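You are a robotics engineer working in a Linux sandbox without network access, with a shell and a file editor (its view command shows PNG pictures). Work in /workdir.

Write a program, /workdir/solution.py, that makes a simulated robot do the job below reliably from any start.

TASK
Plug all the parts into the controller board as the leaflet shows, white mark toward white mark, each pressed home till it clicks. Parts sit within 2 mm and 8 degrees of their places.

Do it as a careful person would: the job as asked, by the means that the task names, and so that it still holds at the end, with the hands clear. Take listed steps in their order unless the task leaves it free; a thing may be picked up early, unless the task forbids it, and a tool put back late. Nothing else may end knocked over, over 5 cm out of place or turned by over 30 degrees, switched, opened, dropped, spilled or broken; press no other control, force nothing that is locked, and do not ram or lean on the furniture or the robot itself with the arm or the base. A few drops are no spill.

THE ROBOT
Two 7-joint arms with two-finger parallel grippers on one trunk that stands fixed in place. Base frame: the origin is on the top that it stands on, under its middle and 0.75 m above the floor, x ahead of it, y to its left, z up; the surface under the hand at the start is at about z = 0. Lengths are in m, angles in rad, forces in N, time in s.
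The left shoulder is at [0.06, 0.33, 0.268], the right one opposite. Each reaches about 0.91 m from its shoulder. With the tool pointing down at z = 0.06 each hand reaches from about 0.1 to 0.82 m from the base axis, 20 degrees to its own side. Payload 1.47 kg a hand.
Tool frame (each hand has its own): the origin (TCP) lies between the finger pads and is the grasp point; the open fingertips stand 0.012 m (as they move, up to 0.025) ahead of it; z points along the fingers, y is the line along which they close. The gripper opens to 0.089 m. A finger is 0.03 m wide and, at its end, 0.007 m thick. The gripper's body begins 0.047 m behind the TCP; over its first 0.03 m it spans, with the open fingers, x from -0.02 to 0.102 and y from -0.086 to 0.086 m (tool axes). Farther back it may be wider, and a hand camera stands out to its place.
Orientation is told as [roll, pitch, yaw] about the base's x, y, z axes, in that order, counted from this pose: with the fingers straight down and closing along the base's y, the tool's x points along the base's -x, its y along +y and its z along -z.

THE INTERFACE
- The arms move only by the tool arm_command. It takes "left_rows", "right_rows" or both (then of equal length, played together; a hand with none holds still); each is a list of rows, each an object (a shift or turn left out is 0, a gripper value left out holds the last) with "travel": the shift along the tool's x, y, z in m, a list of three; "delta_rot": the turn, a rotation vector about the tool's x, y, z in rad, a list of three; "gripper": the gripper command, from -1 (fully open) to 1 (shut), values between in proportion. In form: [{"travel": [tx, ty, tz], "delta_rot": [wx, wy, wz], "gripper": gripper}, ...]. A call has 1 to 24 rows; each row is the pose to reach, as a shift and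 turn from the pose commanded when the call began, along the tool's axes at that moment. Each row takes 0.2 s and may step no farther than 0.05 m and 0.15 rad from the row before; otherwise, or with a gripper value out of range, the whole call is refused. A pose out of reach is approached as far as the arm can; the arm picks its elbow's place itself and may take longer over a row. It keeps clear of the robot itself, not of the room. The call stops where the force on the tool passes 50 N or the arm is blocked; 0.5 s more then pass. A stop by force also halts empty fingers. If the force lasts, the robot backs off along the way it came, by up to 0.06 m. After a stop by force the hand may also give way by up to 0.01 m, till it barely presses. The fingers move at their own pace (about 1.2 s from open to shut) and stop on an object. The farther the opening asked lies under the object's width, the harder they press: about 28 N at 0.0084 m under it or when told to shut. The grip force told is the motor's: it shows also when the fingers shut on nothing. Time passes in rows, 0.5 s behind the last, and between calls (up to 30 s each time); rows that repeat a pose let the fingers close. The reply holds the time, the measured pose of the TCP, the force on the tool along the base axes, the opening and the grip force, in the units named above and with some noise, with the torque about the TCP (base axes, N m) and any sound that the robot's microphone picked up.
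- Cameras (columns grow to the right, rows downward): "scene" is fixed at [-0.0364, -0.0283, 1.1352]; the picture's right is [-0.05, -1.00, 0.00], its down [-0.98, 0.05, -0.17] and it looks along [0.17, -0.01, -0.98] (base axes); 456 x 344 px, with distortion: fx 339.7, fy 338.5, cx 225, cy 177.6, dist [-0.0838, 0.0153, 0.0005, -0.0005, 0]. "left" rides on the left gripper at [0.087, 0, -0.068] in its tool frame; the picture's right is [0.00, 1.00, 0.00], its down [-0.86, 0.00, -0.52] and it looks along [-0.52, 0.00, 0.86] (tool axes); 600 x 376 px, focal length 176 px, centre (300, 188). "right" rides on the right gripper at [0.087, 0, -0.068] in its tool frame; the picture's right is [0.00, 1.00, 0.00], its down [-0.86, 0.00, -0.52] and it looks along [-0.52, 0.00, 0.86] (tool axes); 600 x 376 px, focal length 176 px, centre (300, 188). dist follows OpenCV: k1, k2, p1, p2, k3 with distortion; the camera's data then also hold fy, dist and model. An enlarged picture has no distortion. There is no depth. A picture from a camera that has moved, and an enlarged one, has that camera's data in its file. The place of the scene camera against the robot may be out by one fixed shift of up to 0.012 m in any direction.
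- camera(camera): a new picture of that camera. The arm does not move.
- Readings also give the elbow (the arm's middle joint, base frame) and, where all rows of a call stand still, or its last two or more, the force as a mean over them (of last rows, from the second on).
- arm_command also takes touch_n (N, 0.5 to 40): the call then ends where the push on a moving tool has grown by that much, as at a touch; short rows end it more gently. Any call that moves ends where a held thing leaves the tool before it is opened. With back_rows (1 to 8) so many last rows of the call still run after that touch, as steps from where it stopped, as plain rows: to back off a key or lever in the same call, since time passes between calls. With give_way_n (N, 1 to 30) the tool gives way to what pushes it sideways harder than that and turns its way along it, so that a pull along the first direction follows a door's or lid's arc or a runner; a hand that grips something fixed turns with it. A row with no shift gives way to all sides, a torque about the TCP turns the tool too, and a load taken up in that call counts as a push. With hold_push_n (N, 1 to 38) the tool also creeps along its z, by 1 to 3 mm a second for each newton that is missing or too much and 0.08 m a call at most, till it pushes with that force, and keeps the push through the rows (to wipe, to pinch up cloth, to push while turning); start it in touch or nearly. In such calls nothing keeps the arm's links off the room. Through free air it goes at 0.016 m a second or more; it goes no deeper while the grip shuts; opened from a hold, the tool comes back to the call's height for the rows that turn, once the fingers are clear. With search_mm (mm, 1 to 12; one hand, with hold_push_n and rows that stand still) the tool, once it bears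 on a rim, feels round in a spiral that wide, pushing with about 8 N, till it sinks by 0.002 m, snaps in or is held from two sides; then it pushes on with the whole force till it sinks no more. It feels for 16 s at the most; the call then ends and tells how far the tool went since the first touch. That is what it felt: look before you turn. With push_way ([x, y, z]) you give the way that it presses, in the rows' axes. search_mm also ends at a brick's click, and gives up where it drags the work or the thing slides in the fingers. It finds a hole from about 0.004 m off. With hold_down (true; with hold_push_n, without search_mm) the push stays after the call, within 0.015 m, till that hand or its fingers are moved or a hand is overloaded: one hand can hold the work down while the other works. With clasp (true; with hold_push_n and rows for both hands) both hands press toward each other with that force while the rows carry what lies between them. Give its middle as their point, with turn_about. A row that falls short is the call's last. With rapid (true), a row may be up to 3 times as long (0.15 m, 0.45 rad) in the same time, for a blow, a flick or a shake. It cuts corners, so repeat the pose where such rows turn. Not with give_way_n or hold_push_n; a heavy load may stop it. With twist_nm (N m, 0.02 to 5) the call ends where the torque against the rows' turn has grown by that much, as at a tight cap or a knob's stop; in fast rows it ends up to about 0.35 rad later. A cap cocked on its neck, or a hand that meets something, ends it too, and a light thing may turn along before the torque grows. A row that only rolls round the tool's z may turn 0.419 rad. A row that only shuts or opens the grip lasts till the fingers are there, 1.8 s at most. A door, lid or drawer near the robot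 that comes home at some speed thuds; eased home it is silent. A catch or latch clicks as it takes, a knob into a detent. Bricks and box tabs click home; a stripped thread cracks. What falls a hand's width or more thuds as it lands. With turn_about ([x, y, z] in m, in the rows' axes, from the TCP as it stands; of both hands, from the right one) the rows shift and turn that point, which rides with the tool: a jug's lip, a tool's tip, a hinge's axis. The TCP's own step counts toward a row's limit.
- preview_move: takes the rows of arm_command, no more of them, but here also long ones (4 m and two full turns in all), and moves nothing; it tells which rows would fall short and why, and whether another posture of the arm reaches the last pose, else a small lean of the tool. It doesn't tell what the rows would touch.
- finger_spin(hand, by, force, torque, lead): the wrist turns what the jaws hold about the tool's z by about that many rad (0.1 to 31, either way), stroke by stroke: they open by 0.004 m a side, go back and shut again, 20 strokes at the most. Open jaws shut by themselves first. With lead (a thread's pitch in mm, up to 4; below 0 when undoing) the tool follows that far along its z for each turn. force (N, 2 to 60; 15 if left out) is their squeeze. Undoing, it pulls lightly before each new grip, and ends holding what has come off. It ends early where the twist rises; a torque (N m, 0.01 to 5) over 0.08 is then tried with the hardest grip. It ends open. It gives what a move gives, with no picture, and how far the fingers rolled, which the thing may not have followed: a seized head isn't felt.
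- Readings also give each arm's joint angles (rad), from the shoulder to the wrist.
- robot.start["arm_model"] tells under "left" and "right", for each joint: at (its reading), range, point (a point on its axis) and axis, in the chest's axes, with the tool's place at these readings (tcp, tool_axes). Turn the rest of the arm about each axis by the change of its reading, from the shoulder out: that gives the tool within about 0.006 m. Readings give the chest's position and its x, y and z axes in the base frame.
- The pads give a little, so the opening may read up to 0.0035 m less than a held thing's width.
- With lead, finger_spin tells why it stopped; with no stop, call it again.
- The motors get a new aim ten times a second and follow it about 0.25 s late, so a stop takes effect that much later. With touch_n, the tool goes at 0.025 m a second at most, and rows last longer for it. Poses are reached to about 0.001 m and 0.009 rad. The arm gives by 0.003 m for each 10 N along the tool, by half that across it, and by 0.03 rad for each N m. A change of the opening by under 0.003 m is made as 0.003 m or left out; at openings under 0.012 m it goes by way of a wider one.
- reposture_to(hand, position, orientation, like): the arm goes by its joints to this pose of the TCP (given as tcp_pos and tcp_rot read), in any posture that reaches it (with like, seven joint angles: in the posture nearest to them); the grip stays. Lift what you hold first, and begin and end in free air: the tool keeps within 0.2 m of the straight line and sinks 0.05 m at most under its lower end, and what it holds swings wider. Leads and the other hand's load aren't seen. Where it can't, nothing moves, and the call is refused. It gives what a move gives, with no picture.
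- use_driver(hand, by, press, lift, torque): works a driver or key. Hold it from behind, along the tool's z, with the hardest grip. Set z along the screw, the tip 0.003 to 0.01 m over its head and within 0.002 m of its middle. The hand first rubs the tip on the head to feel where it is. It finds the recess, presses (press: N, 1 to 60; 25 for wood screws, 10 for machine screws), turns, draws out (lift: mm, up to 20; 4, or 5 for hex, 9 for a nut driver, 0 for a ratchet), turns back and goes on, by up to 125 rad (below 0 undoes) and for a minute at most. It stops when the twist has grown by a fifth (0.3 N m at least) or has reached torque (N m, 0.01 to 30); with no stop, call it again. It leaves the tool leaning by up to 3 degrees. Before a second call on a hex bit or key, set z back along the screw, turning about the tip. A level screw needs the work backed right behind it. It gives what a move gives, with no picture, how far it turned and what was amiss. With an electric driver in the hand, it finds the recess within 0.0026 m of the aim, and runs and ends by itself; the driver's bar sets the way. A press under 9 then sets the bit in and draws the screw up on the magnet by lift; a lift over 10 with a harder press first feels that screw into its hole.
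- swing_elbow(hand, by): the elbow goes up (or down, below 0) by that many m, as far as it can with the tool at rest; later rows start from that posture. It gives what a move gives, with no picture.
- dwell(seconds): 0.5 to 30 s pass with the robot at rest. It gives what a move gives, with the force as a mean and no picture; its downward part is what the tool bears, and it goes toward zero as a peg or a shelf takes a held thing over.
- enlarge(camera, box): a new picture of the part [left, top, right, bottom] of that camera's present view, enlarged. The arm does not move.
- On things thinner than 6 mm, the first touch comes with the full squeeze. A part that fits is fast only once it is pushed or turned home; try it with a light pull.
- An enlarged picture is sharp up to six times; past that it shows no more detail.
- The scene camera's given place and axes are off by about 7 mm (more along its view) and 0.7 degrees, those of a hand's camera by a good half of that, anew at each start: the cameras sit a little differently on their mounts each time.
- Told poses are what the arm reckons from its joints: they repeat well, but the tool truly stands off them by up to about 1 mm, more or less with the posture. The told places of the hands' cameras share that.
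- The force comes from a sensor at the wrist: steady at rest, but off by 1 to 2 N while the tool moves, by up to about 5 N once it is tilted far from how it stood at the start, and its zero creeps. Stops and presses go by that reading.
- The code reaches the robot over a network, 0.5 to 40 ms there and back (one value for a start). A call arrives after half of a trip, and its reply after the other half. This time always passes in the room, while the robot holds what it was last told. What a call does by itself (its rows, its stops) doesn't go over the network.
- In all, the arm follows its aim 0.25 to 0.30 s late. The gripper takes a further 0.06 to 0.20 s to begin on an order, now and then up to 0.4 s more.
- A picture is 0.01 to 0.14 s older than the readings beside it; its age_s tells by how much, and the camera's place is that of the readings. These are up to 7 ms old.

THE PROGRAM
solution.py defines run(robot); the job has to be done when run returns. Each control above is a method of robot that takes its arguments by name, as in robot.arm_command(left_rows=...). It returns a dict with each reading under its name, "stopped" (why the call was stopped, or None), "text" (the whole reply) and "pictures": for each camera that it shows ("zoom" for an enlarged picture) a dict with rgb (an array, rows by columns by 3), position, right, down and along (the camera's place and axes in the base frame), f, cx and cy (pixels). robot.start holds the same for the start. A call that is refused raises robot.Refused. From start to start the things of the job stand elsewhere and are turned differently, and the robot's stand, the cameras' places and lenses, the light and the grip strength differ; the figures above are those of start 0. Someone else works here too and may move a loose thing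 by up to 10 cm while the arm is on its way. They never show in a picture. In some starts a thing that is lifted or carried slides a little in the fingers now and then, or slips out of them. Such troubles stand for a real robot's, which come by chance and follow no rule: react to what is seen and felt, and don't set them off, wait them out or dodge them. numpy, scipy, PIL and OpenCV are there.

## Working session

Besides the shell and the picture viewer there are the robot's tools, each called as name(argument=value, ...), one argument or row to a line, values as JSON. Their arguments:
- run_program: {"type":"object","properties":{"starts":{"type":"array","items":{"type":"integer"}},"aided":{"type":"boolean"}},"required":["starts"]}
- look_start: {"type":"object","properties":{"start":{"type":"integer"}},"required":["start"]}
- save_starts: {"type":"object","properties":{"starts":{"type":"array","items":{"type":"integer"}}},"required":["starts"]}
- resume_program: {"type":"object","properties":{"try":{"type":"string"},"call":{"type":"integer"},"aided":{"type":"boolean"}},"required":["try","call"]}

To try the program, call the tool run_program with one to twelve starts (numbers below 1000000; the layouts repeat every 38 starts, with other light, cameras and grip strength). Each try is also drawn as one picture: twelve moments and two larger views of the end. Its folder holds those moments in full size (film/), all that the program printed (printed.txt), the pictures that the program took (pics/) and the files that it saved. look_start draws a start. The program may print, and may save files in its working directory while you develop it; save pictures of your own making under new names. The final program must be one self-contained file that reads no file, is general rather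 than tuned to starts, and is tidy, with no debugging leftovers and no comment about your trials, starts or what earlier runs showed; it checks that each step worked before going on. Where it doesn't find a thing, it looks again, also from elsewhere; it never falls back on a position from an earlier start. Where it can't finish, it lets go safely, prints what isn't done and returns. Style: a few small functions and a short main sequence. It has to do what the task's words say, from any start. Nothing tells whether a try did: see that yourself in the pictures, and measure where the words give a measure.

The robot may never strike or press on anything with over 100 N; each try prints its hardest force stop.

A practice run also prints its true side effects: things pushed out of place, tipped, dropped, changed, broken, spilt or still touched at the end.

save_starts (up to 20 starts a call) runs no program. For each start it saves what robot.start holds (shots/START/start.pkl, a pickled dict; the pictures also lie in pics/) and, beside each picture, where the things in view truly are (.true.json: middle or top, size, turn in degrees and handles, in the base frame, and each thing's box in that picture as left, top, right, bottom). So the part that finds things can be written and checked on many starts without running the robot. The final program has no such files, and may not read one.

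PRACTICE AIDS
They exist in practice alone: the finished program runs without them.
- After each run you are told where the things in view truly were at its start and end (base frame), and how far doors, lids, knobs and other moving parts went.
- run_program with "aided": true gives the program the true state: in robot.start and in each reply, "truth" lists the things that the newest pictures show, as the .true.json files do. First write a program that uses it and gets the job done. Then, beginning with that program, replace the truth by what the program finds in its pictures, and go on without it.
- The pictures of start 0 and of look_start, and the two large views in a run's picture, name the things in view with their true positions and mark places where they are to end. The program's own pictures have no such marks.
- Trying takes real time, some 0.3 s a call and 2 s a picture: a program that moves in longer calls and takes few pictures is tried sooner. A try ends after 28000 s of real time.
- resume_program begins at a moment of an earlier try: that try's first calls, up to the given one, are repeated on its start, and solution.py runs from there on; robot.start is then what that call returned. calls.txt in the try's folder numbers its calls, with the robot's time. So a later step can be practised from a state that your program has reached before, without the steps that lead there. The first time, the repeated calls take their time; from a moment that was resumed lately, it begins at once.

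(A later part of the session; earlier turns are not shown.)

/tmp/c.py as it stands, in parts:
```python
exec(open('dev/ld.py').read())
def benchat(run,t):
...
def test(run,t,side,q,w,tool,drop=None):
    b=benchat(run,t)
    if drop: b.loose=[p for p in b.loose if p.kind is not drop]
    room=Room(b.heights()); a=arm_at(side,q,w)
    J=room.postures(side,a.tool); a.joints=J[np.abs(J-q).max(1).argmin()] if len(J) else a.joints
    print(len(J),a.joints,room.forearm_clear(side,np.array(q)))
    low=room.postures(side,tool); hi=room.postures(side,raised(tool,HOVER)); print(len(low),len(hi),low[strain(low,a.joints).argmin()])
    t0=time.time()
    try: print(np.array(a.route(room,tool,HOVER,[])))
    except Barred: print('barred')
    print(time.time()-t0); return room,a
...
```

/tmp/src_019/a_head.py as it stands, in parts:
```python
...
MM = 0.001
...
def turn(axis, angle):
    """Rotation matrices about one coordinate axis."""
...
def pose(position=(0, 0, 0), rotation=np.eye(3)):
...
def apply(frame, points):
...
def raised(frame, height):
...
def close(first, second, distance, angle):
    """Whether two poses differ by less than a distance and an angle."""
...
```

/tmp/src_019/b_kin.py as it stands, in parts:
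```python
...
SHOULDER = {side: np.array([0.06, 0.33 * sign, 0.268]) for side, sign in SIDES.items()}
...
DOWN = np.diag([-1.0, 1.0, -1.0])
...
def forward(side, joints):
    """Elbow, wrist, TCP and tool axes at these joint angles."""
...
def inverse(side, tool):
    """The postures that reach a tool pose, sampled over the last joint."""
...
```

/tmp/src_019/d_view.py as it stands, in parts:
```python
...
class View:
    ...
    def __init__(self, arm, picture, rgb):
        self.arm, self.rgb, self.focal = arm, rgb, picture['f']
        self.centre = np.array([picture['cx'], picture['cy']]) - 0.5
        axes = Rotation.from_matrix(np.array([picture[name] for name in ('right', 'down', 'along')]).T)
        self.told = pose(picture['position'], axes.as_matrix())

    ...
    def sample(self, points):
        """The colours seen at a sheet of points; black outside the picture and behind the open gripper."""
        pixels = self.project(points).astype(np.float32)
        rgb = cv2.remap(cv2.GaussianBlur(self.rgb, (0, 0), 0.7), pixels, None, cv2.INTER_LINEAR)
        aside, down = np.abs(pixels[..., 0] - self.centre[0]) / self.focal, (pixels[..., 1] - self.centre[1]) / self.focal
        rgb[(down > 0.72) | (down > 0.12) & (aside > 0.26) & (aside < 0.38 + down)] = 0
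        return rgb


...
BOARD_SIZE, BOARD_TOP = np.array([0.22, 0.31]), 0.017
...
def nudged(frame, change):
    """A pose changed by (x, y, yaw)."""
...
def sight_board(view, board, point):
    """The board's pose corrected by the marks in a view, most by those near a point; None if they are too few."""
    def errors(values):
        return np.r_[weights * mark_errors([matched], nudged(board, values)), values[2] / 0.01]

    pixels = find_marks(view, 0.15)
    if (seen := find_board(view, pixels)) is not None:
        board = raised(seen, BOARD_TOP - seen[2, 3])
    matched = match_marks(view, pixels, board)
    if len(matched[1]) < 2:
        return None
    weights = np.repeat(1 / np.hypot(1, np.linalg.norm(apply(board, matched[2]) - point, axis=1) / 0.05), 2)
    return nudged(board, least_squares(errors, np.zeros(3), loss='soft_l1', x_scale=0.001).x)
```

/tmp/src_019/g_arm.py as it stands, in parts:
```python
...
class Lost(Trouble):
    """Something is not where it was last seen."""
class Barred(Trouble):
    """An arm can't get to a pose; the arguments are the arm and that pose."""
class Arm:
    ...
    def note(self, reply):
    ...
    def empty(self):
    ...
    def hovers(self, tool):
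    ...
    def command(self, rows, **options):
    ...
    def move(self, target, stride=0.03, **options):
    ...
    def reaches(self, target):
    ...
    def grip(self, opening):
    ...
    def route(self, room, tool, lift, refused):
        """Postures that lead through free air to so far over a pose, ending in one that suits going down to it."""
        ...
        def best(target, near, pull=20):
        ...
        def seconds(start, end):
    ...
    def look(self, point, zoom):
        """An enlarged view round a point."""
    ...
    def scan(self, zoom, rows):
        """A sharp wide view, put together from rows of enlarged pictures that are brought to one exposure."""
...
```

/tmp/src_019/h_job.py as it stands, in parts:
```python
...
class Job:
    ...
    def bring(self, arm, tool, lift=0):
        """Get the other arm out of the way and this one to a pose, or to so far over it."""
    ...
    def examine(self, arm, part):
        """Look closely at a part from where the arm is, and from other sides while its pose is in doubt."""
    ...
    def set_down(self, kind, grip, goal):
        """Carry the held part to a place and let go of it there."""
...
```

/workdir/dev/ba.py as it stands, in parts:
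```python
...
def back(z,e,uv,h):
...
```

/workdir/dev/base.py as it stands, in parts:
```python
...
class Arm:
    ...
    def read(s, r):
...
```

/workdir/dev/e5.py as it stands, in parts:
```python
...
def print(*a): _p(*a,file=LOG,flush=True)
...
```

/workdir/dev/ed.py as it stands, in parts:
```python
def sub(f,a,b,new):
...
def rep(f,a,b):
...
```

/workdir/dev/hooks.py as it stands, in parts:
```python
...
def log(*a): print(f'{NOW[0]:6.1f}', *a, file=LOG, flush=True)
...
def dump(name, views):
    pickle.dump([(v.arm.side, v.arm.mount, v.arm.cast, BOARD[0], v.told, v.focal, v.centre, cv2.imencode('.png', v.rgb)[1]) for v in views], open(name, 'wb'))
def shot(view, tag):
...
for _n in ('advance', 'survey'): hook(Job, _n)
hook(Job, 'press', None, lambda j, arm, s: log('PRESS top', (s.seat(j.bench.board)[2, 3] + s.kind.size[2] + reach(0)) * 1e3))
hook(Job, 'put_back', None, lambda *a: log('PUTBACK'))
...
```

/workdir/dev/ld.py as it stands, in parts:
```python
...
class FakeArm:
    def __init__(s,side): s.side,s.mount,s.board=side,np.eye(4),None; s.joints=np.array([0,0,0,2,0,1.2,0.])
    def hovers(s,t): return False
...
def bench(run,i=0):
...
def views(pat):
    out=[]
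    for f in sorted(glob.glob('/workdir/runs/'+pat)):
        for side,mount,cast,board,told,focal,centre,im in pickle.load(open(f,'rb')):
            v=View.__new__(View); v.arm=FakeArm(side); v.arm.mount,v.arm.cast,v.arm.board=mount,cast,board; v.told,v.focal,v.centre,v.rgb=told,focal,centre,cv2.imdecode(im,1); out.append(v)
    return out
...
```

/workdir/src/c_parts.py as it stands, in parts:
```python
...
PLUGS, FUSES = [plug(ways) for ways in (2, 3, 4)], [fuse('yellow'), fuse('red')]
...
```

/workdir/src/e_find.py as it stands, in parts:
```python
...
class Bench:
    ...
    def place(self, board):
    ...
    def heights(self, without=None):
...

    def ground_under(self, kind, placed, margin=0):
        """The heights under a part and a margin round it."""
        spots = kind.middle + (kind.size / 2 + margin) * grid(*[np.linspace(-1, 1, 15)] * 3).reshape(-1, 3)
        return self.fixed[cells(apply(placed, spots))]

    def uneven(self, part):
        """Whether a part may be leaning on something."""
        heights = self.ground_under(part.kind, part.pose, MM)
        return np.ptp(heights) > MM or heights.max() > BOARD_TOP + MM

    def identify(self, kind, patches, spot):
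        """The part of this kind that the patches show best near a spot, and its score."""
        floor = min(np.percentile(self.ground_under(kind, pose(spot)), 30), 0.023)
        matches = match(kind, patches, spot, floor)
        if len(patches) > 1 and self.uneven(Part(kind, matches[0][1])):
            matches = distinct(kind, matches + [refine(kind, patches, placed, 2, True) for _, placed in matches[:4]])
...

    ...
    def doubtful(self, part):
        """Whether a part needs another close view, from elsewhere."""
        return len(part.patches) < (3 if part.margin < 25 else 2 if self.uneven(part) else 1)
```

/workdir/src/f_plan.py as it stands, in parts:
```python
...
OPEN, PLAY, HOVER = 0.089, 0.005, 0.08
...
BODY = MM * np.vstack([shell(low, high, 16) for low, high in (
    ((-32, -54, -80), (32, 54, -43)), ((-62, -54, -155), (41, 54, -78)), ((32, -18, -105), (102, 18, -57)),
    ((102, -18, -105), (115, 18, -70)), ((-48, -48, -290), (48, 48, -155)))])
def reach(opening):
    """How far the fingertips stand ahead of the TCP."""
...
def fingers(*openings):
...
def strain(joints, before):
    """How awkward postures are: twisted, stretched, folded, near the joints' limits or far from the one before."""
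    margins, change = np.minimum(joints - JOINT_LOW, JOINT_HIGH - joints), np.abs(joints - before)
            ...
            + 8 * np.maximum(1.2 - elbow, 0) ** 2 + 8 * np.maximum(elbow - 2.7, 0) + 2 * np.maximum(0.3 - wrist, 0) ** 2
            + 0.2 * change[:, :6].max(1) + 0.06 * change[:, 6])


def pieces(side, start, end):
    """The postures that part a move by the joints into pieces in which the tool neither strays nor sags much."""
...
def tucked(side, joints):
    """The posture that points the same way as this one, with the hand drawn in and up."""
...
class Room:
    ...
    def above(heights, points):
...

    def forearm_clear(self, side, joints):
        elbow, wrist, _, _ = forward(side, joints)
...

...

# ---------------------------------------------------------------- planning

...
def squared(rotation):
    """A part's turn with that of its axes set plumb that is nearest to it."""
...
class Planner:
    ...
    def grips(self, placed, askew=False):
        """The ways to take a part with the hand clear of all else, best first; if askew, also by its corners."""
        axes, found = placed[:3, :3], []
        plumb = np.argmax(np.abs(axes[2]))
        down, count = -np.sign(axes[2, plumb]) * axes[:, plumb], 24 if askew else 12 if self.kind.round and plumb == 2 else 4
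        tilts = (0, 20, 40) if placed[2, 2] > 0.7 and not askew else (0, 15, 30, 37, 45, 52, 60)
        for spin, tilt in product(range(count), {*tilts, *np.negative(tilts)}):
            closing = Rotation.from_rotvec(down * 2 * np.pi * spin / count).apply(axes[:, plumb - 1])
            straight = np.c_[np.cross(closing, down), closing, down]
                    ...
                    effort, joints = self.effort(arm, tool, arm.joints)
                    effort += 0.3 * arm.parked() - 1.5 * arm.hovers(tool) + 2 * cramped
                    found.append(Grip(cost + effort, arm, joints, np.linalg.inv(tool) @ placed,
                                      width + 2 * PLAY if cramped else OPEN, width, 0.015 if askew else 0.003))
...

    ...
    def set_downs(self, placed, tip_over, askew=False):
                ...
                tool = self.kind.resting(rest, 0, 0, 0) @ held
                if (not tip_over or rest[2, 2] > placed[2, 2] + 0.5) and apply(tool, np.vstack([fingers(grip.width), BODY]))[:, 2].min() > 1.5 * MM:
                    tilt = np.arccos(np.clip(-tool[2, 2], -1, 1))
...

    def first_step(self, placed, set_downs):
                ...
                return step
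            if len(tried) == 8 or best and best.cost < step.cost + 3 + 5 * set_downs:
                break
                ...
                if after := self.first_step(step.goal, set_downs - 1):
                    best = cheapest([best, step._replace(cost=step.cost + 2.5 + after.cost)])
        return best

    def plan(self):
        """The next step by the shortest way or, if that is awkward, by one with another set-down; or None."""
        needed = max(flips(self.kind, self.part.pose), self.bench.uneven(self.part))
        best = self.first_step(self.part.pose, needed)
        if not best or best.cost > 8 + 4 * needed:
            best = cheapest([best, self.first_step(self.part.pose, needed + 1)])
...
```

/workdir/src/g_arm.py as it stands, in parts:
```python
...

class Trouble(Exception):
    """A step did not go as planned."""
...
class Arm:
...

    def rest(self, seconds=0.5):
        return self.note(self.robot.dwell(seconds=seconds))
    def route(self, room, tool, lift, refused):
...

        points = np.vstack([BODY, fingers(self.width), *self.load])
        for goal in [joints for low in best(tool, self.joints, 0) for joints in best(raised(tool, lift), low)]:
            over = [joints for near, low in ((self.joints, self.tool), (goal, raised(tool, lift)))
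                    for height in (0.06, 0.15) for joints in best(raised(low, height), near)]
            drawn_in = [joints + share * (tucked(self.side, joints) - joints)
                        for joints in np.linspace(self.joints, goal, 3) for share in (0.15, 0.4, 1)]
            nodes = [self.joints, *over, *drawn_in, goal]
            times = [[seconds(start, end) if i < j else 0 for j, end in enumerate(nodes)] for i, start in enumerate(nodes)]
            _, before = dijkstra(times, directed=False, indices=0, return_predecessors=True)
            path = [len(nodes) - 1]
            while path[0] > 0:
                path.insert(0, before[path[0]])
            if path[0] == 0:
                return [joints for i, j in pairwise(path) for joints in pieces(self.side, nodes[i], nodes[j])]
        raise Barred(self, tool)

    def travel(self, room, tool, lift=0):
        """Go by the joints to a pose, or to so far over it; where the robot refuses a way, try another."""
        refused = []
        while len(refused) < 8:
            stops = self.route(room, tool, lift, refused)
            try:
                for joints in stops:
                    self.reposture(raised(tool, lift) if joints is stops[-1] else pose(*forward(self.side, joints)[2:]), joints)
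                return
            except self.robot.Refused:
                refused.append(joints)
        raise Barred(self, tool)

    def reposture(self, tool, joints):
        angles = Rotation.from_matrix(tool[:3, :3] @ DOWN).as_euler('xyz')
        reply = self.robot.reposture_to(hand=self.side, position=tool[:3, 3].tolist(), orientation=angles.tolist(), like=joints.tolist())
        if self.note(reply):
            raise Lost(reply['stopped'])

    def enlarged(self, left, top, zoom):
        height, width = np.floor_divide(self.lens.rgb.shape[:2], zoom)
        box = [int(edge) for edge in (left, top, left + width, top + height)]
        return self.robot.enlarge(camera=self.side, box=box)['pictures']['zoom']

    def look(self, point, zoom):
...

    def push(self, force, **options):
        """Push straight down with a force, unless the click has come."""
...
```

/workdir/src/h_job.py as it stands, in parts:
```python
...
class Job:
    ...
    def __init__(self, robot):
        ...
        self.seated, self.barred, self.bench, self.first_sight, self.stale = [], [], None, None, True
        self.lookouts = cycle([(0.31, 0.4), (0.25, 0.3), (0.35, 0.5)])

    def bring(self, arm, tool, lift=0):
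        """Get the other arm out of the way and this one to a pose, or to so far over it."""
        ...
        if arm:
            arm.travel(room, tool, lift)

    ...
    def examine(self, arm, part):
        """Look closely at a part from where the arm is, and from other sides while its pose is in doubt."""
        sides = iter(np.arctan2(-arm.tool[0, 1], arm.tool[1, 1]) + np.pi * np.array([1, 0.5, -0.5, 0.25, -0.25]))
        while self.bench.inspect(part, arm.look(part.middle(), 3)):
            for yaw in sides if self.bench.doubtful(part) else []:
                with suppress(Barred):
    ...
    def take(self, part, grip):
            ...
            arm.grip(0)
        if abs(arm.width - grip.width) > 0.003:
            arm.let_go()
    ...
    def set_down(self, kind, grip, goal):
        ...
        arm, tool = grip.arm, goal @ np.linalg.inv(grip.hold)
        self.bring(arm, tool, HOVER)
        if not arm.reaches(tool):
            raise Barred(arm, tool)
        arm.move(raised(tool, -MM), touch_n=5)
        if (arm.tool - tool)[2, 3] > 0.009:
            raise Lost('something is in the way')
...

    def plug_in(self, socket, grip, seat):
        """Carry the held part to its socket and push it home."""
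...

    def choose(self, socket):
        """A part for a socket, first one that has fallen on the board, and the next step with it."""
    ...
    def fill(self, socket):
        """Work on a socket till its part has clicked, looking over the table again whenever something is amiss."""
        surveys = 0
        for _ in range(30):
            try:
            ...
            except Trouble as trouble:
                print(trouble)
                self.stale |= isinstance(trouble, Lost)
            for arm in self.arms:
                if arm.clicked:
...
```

```bash
cd /workdir && cat > /tmp/e.py <<'E'
exec(open('dev/ed.py').read())
f='src/d_view.py'
rep(f,"self.arm, self.rgb, self.focal = arm, rgb, picture['f']","self.arm, self.rgb, self.focal, self.opening = arm, rgb, picture['f'], arm.width")
rep(f,"black outside the picture and behind the open gripper","black outside the picture and behind the gripper")
rep(f,"""        rgb[(down > 0.72) | (down > 0.12) & (aside > 0.26) & (aside < 0.38 + down)] = 0""",
"""        rgb[(down > 0.72) | (down > 0.08 + self.opening / 2) & (aside > 3 * self.opening) & (aside < 3 * self.opening + 0.12 + down)] = 0""")
sub(f,"    if len(matched[1]) < 2:","    return nudged(board, least","""    distances = np.linalg.norm(apply(board, matched[2]) - point, axis=1)
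    if len(distances) < 2 and not (distances < 0.03).any():
        return None
    weights = np.repeat(1 / np.hypot(1, distances / 0.05), 2)
""")

f='src/e_find.py'
rep(f,"""        return np.ptp(heights) > MM or heights.max() > BOARD_TOP + MM
""","""        in_holder = part.kind in FUSES and part.pose[2, 2] > 0.9
        return not in_holder and (np.ptp(heights) > MM or heights.max() > BOARD_TOP + MM)
""")
rep(f,"self.ground_under(kind, pose(spot)), 30)","self.ground_under(kind, pose(spot), 0.008 * (kind in FUSES)), 30)")
rep(f,"def ground_under(self, kind, placed, margin=0):","def ground_under(self, kind, placed, margin):")
rep(f,"""        return len(part.patches) < (3 if part.margin < 25 else 2 if self.uneven(part) else 1)""",
"""        unsure_of_mark = part.kind.turns == 1 and part.pose[2, 2] > 0.7 and part.margin < 100
        return len(part.patches) < (3 if part.margin < 25 else 2 if unsure_of_mark or self.uneven(part) else 1)""")

f='src/f_plan.py'
rep(f,"""            + 0.2 * change[:, :6].max(1)""","""            + 1.5 * (wrist * before[5] < 0) + 0.2 * change[:, :6].max(1)""")
sub(f,"    def forearm_clear(self","# ---------------------------------------------------------------- planning",'''    def forearm_gap(self, side, joints):
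        """The room that the forearm has to spare from what is under it and from the other arm's shoulder."""
        elbow, wrist, _, _ = forward(side, joints)
        forearm = np.linspace(elbow, wrist, 10, axis=-2)
        from_other = np.linalg.norm((forearm - SHOULDER[side] * (1, -1, 1))[..., :2], axis=-1).min(-1)
        return np.minimum(self.above(self.far, forearm) - 0.06, from_other - 0.22)

    def postures(self, side, tool):
        joints = inverse(side, tool)
        return joints[self.forearm_gap(side, joints) > 0]

    def passable(self, side, start, end, points, tight):
        """Whether the arm, with these points of the tool, goes by its joints from one posture to another in free air.

        Close to the tight postures it need only be getting clear.
        """
        path, count = np.vstack([tight, np.linspace(start, end, 30)]), len(tight)
        _, _, tcp, axes = forward(side, path)
        spare = np.array([self.above(self.wide, tcp[:, None] + points @ axes.transpose(0, 2, 1)) - 0.025,
                          self.forearm_gap(side, path)])
        allowed = spare[:, None, :count] - 2 * MM + 0.2 * np.linalg.norm(tcp[:, None] - tcp[:count], axis=2)
        return (spare > allowed.min(2, initial=0))[:, count + 1:-1].all()


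''')
rep(f,"""        axes, found = placed[:3, :3], []
""","""        axes, found = squared(placed[:3, :3]) if askew else placed[:3, :3], []
""")
rep(f,"count = -np.sign(axes[2, plumb]) * axes[:, plumb], 24 if askew","count = -np.sign(axes[2, plumb]) * axes[:, plumb], 48 if askew")
rep(f,"""        for spin, tilt in product(range(count), {*tilts, *np.negative(tilts)}):
            closing = Rotation.from_rotvec(down * 2 * np.pi * spin / count).apply(axes[:, plumb - 1])""",
"""        for spin, tilt in product(np.arange(count) * 2 * np.pi / count, {*tilts, *np.negative(tilts)}):
            closing = Rotation.from_rotvec(down * spin).apply(axes[:, plumb - 1])""")
rep(f,"- 1.5 * arm.hovers(tool) + 2 * cramped\n","- 1.5 * arm.hovers(tool) + 2 * cramped + askew * abs(np.sin(2 * spin))\n")
rep(f,"""                if (not tip_over or rest[2, 2] > placed[2, 2] + 0.5) and apply(tool, np.vstack([fingers(grip.width), BODY]))[:, 2].min() > 1.5 * MM:""",
"""                useful = (not tip_over or rest[2, 2] > placed[2, 2] + 0.5) and not (self.kind in FUSES and abs(rest[2, 2]) > 0.7)
                if useful and apply(tool, np.vstack([fingers(grip.width), BODY]))[:, 2].min() > 1.5 * MM:""")
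rep(f,"step.cost + 2.5 + after.cost","step.cost + 3.5 + after.cost")
rep(f,"best.cost < step.cost + 3 + 5 * set_downs","best.cost < step.cost + 3 + 6 * set_downs")
rep(f,"best.cost > 8 + 4 * needed:","best.cost > 8 + 5 * (needed + (self.kind in FUSES)):")
rep(f,'''        """The next step by the shortest way or, if that is awkward, by one with another set-down; or None."""''',
'''        """The next step by the shortest way, by a longer one if that is awkward, or else just out of a tight spot; or None."""''')

f='src/g_arm.py'
sub(f,"        points = np.vstack([BODY, fingers(self.width)","    def enlarged",'''        points = np.vstack([BODY, fingers(self.width), *self.load])
        while len(refused) < 8 and (goals := [joints for low in best(tool, self.joints, 0) for joints in best(raised(tool, lift), low)]):
            goal = goals[0]
            over = [joints for near, low in ((self.joints, self.tool), (goal, raised(tool, lift)))
                    for height in (0.06, 0.15) for joints in best(raised(low, height), near)]
            drawn_in = [joints + share * (tucked(self.side, joints) - joints)
                        for joints in np.linspace(self.joints, goal, 3) for share in (0.15, 0.4, 1)]
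            nodes = [self.joints, *over, *drawn_in, goal]
            times = [[seconds(start, end) if i < j else 0 for j, end in enumerate(nodes)] for i, start in enumerate(nodes)]
            _, before = dijkstra(times, directed=False, indices=0, return_predecessors=True)
            path = [len(nodes) - 1]
            while path[0] > 0:
                path.insert(0, before[path[0]])
            if path[0] == 0:
                return [joints for i, j in pairwise(path) for joints in pieces(self.side, nodes[i], nodes[j])]
            refused.append(goal)
        raise Barred(self, tool)

    def travel(self, room, tool, lift=0, opening=OPEN):
        """Go by the joints to a pose, or to so far over it; an empty hand has an opening there."""
        self.spread(min(opening, self.width))
        refused = []
        while True:
            stops = self.route(room, tool, lift, refused)
            try:
                for joints in stops:
                    self.reposture(joints, raised(tool, lift) if joints is stops[-1] else None)
                return self.spread(opening)
            except self.robot.Refused:
                refused.append(joints)

    def reposture(self, joints, tool=None, halvings=3):
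        """Go to a posture, by halves if the robot refuses to make the move in one."""
        tool = pose(*forward(self.side, joints)[2:]) if tool is None else tool
        angles = Rotation.from_matrix(tool[:3, :3] @ DOWN).as_euler('xyz')
        try:
            reply = self.robot.reposture_to(hand=self.side, position=tool[:3, 3].tolist(), orientation=angles.tolist(), like=joints.tolist())
        except self.robot.Refused:
            if not (halvings and len(self.load)):
                raise
            self.reposture((self.joints + joints) / 2, None, halvings - 1)
            return self.reposture(joints, tool, halvings - 1)
        if self.note(reply):
            raise Lost(reply['stopped'])

''')
rep(f,"""    def rest(self""","""    def spread(self, opening):
        if not len(self.load) and abs(opening - self.width) > 0.004:
            self.grip(opening)

    def rest(self""")
s=open(f).read(); s=s[:s.index("    def push(self")]+'''    def height_over(self, tool):
        return (self.tool - tool)[2, 3]

    def push(self, force):
        """Push straight down with a force, giving way to the sides."""
        self.command([{}] * 10, hold_push_n=force, push_way=(-self.tool[2, :3]).tolist(), give_way_n=1)

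    def push_home(self, *forces):
        """Push with one force after the other till the click comes, and ease off."""
        for force in forces:
            if not self.clicked:
                self.push(force)
        self.push(3)

    def caught(self):
        """Whether the held part stays where it is when the hand goes a little forward and back."""
        start, ends = self.tool, []
        for shift in (0.0025, -0.0025):
            self.move(pose((shift, 0, 0)) @ start, 0.001, touch_n=5)
            ends.append(self.tool[0, 3])
        self.move(start)
        return np.ptp(ends) < 0.0025

    def insert(self, tool, depth):
        """Try the held part on and round a socket of this depth till it sinks in, and push it; tell whether it is in."""
        for _ in range(2):
            if self.move(raised(tool, depth + 0.004), touch_n=5):
                break
            self.rest()
        if self.height_over(tool) > depth + 0.008:
            raise Lost('something is in the way')
        sunk = 0.62 * depth
        for aim in (pose((x * 1.6 * MM, y * 1.6 * MM, 0)) @ tool for x, y in TRIALS):
            self.move(pose((*aim[:2, 3], self.tool[2, 3] - MM), tool[:3, :3]), touch_n=5)
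            self.move(raised(aim, -0.003), 0.0015, touch_n=4)
            self.push(14)
            if self.clicked or self.height_over(tool) < sunk:
                self.push_home(27)
                if self.clicked or self.caught():
                    return True
            sunk = max(sunk, self.height_over(tool) - 1.8 * MM)
            self.rise(tool[2, 3] + depth + 0.01)
        return False

    def rise(self, height):
        """Go straight up to a height."""
        self.move(raised(self.tool, max(height - self.tool[2, 3], 0)))

    def let_go(self):
        """Open the fingers a little and rise clear."""
        self.load = []
        self.grip(self.width + 2 * PLAY)
        self.rise(self.tool[2, 3] + HOVER)


'''
s=s.replace("""class Trouble(Exception):""","""# Where a part is tried on its socket, in steps of a little more than the lead-in's width.
TRIALS = [(0, 0), (-1, 0), (0, -1), (1, 0), (0, 1), (-1, -1), (1, -1), (1, 1), (-1, 1), (0, 0)]


class Trouble(Exception):""",1)
open(f,'w').write(s)

f='src/h_job.py'
rep(f,"""    def bring(self, arm, tool, lift=0):""","""    def bring(self, arm, tool, lift=0, opening=OPEN):""")
rep(f,"arm.travel(room, tool, lift)","arm.travel(room, tool, lift, opening)")
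rep(f,"""        self.lookouts = cycle([(0.31, 0.4), (0.25, 0.3), (0.35, 0.5)])""","""        self.lookouts, self.mishaps = cycle([(0.31, 0.4), (0.25, 0.3), (0.35, 0.5)]), 0""")
rep(f,"for yaw in sides if self.bench.doubtful(part) else []:","for yaw in sides if self.bench.doubtful(part) or len(part.patches) < min(self.mishaps, 3) else []:")
rep(f,"and from other sides while its pose is in doubt.","and from other sides in doubt or after mishaps.")
rep(f,"if abs(arm.width - grip.width) > 0.003:","if arm.empty() or not -grip.slack < arm.width - grip.width < 0.003:")
rep(f,"if (arm.tool - tool)[2, 3] > 0.009:","if arm.height_over(tool) > 0.009:")
sub(f,"    def plug_in(self","    def choose",'''    def sight(self, arm, point):
        """The board's pose as the arm's camera shows it near a point; if the marks are hidden, from nearer the robot."""
        for step_back in (0, 0.06, 0.06):
            if step_back:
                with suppress(Barred):
                    self.bring(arm, pose((-step_back, 0, step_back / 2)) @ arm.tool)
            seen = sight_board(arm.look(point, 2), self.bench.board, point)
            if seen is not None or (seen := sight_board(arm.scan(3, 3), self.bench.board, point)) is not None:
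                return seen
        raise Lost('the board is not where it was')

    def plug_in(self, socket, grip, seat):
        """Carry the held part to its socket and push it home."""
        arm, board = grip.arm, self.bench.board
        self.bring(arm, seat @ np.linalg.inv(grip.hold), HOVER)
        self.bench.place(self.sight(arm, seat[:3, 3]))
        seat = self.bench.board @ np.linalg.inv(board) @ seat
        tool = seat @ np.linalg.inv(grip.hold)
        if not close(self.bench.board, board, 0.01, 0.1):
            self.stale = True
            return self.plug_in(socket, grip, seat)
        if not arm.hovers(tool):
            self.bring(arm, tool, HOVER)
        if not arm.reaches(tool):
            raise Barred(arm, tool)
        if not arm.insert(tool, socket.kind.rim - socket.kind.foot):
            self.barred.append((arm, tool))
            raise Trouble(f'the {socket.kind.name} did not go in')
        off_seat = pose((arm.tool - tool)[:3, 3] * (1, 1, 0))
        arm.let_go()
        if not arm.clicked:
            self.press(arm, socket.kind, off_seat @ seat)

    def press(self, arm, kind, seat):
        """Press a part that sits in its socket harder than the grip can, with the shut fingertips."""
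        top = raised(seat, kind.size[2] + reach(0))
        tool = min((top @ pose(rotation=turn(2, yaw) @ DOWN) for yaw in np.arange(4) * np.pi / 2),
                   key=lambda tool: strain(inverse(arm.side, tool), arm.joints).min(initial=np.inf))
        self.bring(arm, tool, 0.04, opening=0)
        arm.move(raised(tool, 0.01), touch_n=5)
        if arm.move(raised(tool, -0.003), 0.0015, touch_n=4) and arm.height_over(tool) < 0.006:
            arm.push_home(20, 30, 38, 38)
        arm.rise(tool[2, 3] + HOVER)
        if not arm.clicked:
            raise Lost(f'the {kind.name} did not click')

    def put_back(self, part, grip):
        """After a failed step, return a part that is still held, or else lower it where it is; get the hand clear."""
        arm = grip.arm
        with suppress(Trouble):
            arm.rise(0.13)
            if len(arm.load):
                return self.set_down(part.kind, grip, part.pose)
        self.stale = True
        with suppress(Trouble):
            if len(arm.load):
                arm.move(raised(arm.tool, 0.02 - arm.tool[2, 3]), touch_n=5)
                arm.let_go()
        arm.rise(0.13)

''')
rep(f,"""            self.bring(arm, tool, HOVER)
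            return self.examine(arm, part)""","""            self.bring(arm, tool, HOVER, step.grip.opening)
            return self.examine(arm, part)""")
rep(f,"""        surveys = 0
""","""        surveys = self.mishaps = 0
""")
rep(f,"""                print(trouble)
""","""                print(trouble)
                self.mishaps += 1
""")
f='dev/hooks.py'
rep(f,"lambda j, arm, s: log('PRESS top', (s.seat(j.bench.board)[2, 3] + s.kind.size[2] + reach(0)) * 1e3))","lambda j, arm, k, seat: log('PRESS top', (seat[2, 3] + k.size[2] + reach(0)) * 1e3))")
rep(f,"v.told, v.focal, v.centre, cv2.imencode('.png', v.rgb)[1])","v.told, v.focal, v.centre, cv2.imencode('.png', v.rgb)[1], v.opening)")
f='dev/ld.py'
rep(f,"s.side,s.mount,s.board=side,np.eye(4),None;","s.side,s.mount,s.board,s.width=side,np.eye(4),None,.0887;")
rep(f,"told,focal,centre,im in pickle","told,focal,centre,im,*op in pickle")
rep(f,"; out.append(v)","; v.opening=(op or [.0887])[0]; out.append(v)")
E
python /tmp/e.py && sed -i 's/forearm_clear/forearm_gap/' /tmp/c.py && timeout 100 python /tmp/c.py; timeout 500 python dev/t_cr.py | sed 's/  */ /g'
```

```text
37 [ 0.8  1.2  1.   0.9 -0.9  1.4 -1.6] 0.03449149404214294
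76 72 [ 0.86  0.46  0.13  1.98 -0.09  0.71 -0.5 ]
[[ 0.94  0.32  0.04  1.93 -0.01  0.9  -0.55]]
0.2047746181488037
[ 0.23 -0.1   0.35] [0.3  0.25 0.34]
96 [-0.3 -0.2  0.   1.9 -0.   1.5 -0. ] 0.16558964717422453
230 190 [-1.47  1.05  1.05  2.6  -0.92  0.01 -0.8 ]
[[-0.27 -0.2   0.    1.8   0.    1.8  -0.7 ]
 [-1.15  0.35  1.01  2.19 -0.07  1.16 -0.83]
 [-2.02  0.9   2.03  2.59 -0.14  0.53 -0.95]
 [-1.7   0.82  1.54  2.71  0.07  0.13 -1.4 ]]
1.1795177459716797
11 red fuse [ 122.1 -232.9 5. ] tilt 101 dir -123 up x 4s ('r c 6.5/ 9.6 w35.8 tilt -52 yaw 27 z 31 -> [ 355. -331.] tilt -62 yaw -33 z 35 q[-0.9 1. 1.3 2.7 -0.7 1.4 -2.2]', 89, 0.015)
17 yellow fu [443.1 -21.9 4.3] tilt 87 dir 118 up x 5s ('l c 3.7/ 3.9 w41.3 tilt -0 yaw -9 z 28 -> [545. 380.] tilt 2 yaw 51 z 28 q[ 0.5 0.5 0.2 2. -0.2 0.6 -2.4]', 89, 0.015)
20 yellow fu [492.7 -17.2 4.3] tilt 87 dir -137 up x 5s ('r c 4.0/ 5.1 w35.8 tilt 15 yaw 13 z 32 -> [ 515. -505.] tilt 18 yaw -47 z 32 q[ 0.7 0.4 -0. 2.2 -0.3 0.3 -2.4]', 89, 0.015)
30 processor [ 164.1 -297.3 7.2] tilt 0 dir 166 up z 3s ('l c 3.1/ 5.3 w55.7 tilt 30 yaw 174 z 30 -> [ 130. -150.] tilt 30 yaw 174 z 30 q[1.1 1. 0.3 1.1 0.2 1.3 1.', 89, 0.015)
```

```bash
cd /workdir && ls && wc -l src/* && cat mk.sh && cat src/a_head* src/b_kin*
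```

```text
dev
lg.sh
mk.sh
pics
runs
shots
solution.py
src
st.py
start0
tl.py
   66 src/a_head.py
   47 src/b_kin.py
  127 src/c_parts.py
  124 src/d_view.py
  356 src/e_find.py
  250 src/f_plan.py
  215 src/g_arm.py
  211 src/h_job.py
 1396 total
#!/bin/bash
# mk.sh [extra dev files]: builds solution.py
cd /workdir; cat src/[a-h]_*.py "$@" > solution.py; python -c "import ast;ast.parse(open('solution.py').read())"; wc -l solution.py
"""Plug the loose parts into the controller board, in the leaflet's order, mark toward mark.

The hand cameras are calibrated on the board's white marks and map the table. Each part is found by
matching its shape to the pictures, stood up if it lies, and pressed into its socket till it clicks.
Poses are 4 x 4 matrices in the base frame; lengths are in metres unless a table says mm.
"""
from collections import Counter, namedtuple
from contextlib import suppress
from itertools import cycle, pairwise, product

import cv2
import numpy as np
from scipy.optimize import least_squares, linear_sum_assignment, minimize
from scipy.sparse.csgraph import dijkstra
from scipy.spatial.transform import Rotation

MM = 0.001
UP = np.array([0, 0, 1.0])


# ---------------------------------------------------------------- geometry

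def turn(axis, angle):
    """Rotation matrices about one coordinate axis."""
    angle = np.asarray(angle, float)
    matrix = np.zeros(angle.shape + (3, 3))
    i, j = (axis + 1) % 3, (axis + 2) % 3
    matrix[..., axis, axis] = 1
    matrix[..., i, i] = matrix[..., j, j] = np.cos(angle)
    matrix[..., j, i] = np.sin(angle)
    matrix[..., i, j] = -np.sin(angle)
    return matrix


def pose(position=(0, 0, 0), rotation=np.eye(3)):
    matrix = np.eye(4)
    matrix[:3, :3], matrix[:3, 3] = rotation, position
    return matrix


def apply(frame, points):
    return np.asarray(points) @ frame[:3, :3].T + frame[:3, 3]


def raised(frame, height):
    return pose((0, 0, height)) @ frame


def rotvec(rotation):
    return Rotation.from_matrix(rotation).as_rotvec()


def close(first, second, distance, angle):
    """Whether two poses differ by less than a distance and an angle."""
    return (np.linalg.norm(first[:3, 3] - second[:3, 3]) < distance
            and (first[:3, :3] * second[:3, :3]).sum() > 1 + 2 * np.cos(angle))


def wrap(angle):
    return (angle + np.pi) % (2 * np.pi) - np.pi


def grid(*axes):
    return np.stack(np.meshgrid(*axes, indexing='ij'), -1)


# ---------------------------------------------------------------- the arms' build

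SIDES = {'left': 1, 'right': -1}
SHOULDER = {side: np.array([0.06, 0.33 * sign, 0.268]) for side, sign in SIDES.items()}
JOINT_SIGN = {'left': np.array([-1, 1, -1, 1, -1, 1, -1]), 'right': np.ones(7)}
UPPER_ARM, FOREARM, HAND = np.array([[0.0525, 0, 0.293], [-0.0775, 0, 0.3425], [-0.076, 0, 0.2468]])
JOINT_LOW = np.array([-3.054, -2.024, -3.054, -0.05, -3.054, -1.658, -3.054])
JOINT_HIGH = np.array([3.054, 2.059, 3.054, 3.159, 3.054, 3.106, 3.054])
DOWN = np.diag([-1.0, 1.0, -1.0])
CAMERA = np.array([0.087, 0, -0.068])


def forward(side, joints):
    """Elbow, wrist, TCP and tool axes at these joint angles."""
    q = np.moveaxis(joints * JOINT_SIGN[side], -1, 0)
    upper = turn(2, q[0]) @ turn(1, q[1]) @ turn(2, q[2])
    fore = upper @ turn(1, q[3])
    hand = fore @ turn(2, q[4]) @ turn(1, q[5])
    elbow = SHOULDER[side] + upper @ UPPER_ARM
    wrist = elbow + fore @ FOREARM
    return elbow, wrist, wrist + hand @ HAND, hand @ turn(2, q[6] + np.pi)


def inverse(side, tool):
    """The postures that reach a tool pose, sampled over the last joint."""
    q7, branch = grid(np.linspace(-3, 3, 121), [1, -1]).reshape(-1, 2).T
    hand = tool[:3, :3] @ turn(2, np.pi - q7)
    reach = tool[:3, 3] - hand @ HAND - SHOULDER[side]
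    a, b = np.linalg.norm(UPPER_ARM), np.linalg.norm(FOREARM)
    with np.errstate(invalid='ignore'):
        q4 = np.arccos(UPPER_ARM @ FOREARM / a / b) + np.arccos(((reach ** 2).sum(1) - a * a - b * b) / (2 * a * b))
        x, y, z = np.einsum('nji,nj->in', hand, reach)
        q6 = branch * np.arccos((turn(1, -q4) @ UPPER_ARM + FOREARM)[:, 2] / np.hypot(x, z)) - np.arctan2(x, z)
        q5 = np.pi - np.arctan2(y, x * np.cos(q6) + z * np.sin(q6))
        upper = hand @ turn(1, -q6) @ turn(2, -q5) @ turn(1, -q4)
        q = np.stack([np.arctan2(upper[:, 1, 2], upper[:, 0, 2]), np.arccos(upper[:, 2, 2]),
                      np.arctan2(upper[:, 2, 1], -upper[:, 2, 0]), q4, q5, q6, q7], 1)
        q = wrap(np.vstack([q, q * [1, -1, 1, 1, 1, 1, 1] + [np.pi, 0, np.pi, 0, 0, 0, 0]])) * JOINT_SIGN[side]
        return q[((q > JOINT_LOW + 0.06) & (q < JOINT_HIGH - 0.06)).all(1)]


def viewpoint(camera, yaw, pitch):
    """The tool pose that puts the hand's camera at a point."""
    rotation = turn(2, yaw) @ turn(1, pitch) @ DOWN
    return pose(camera - rotation @ CAMERA, rotation)
```

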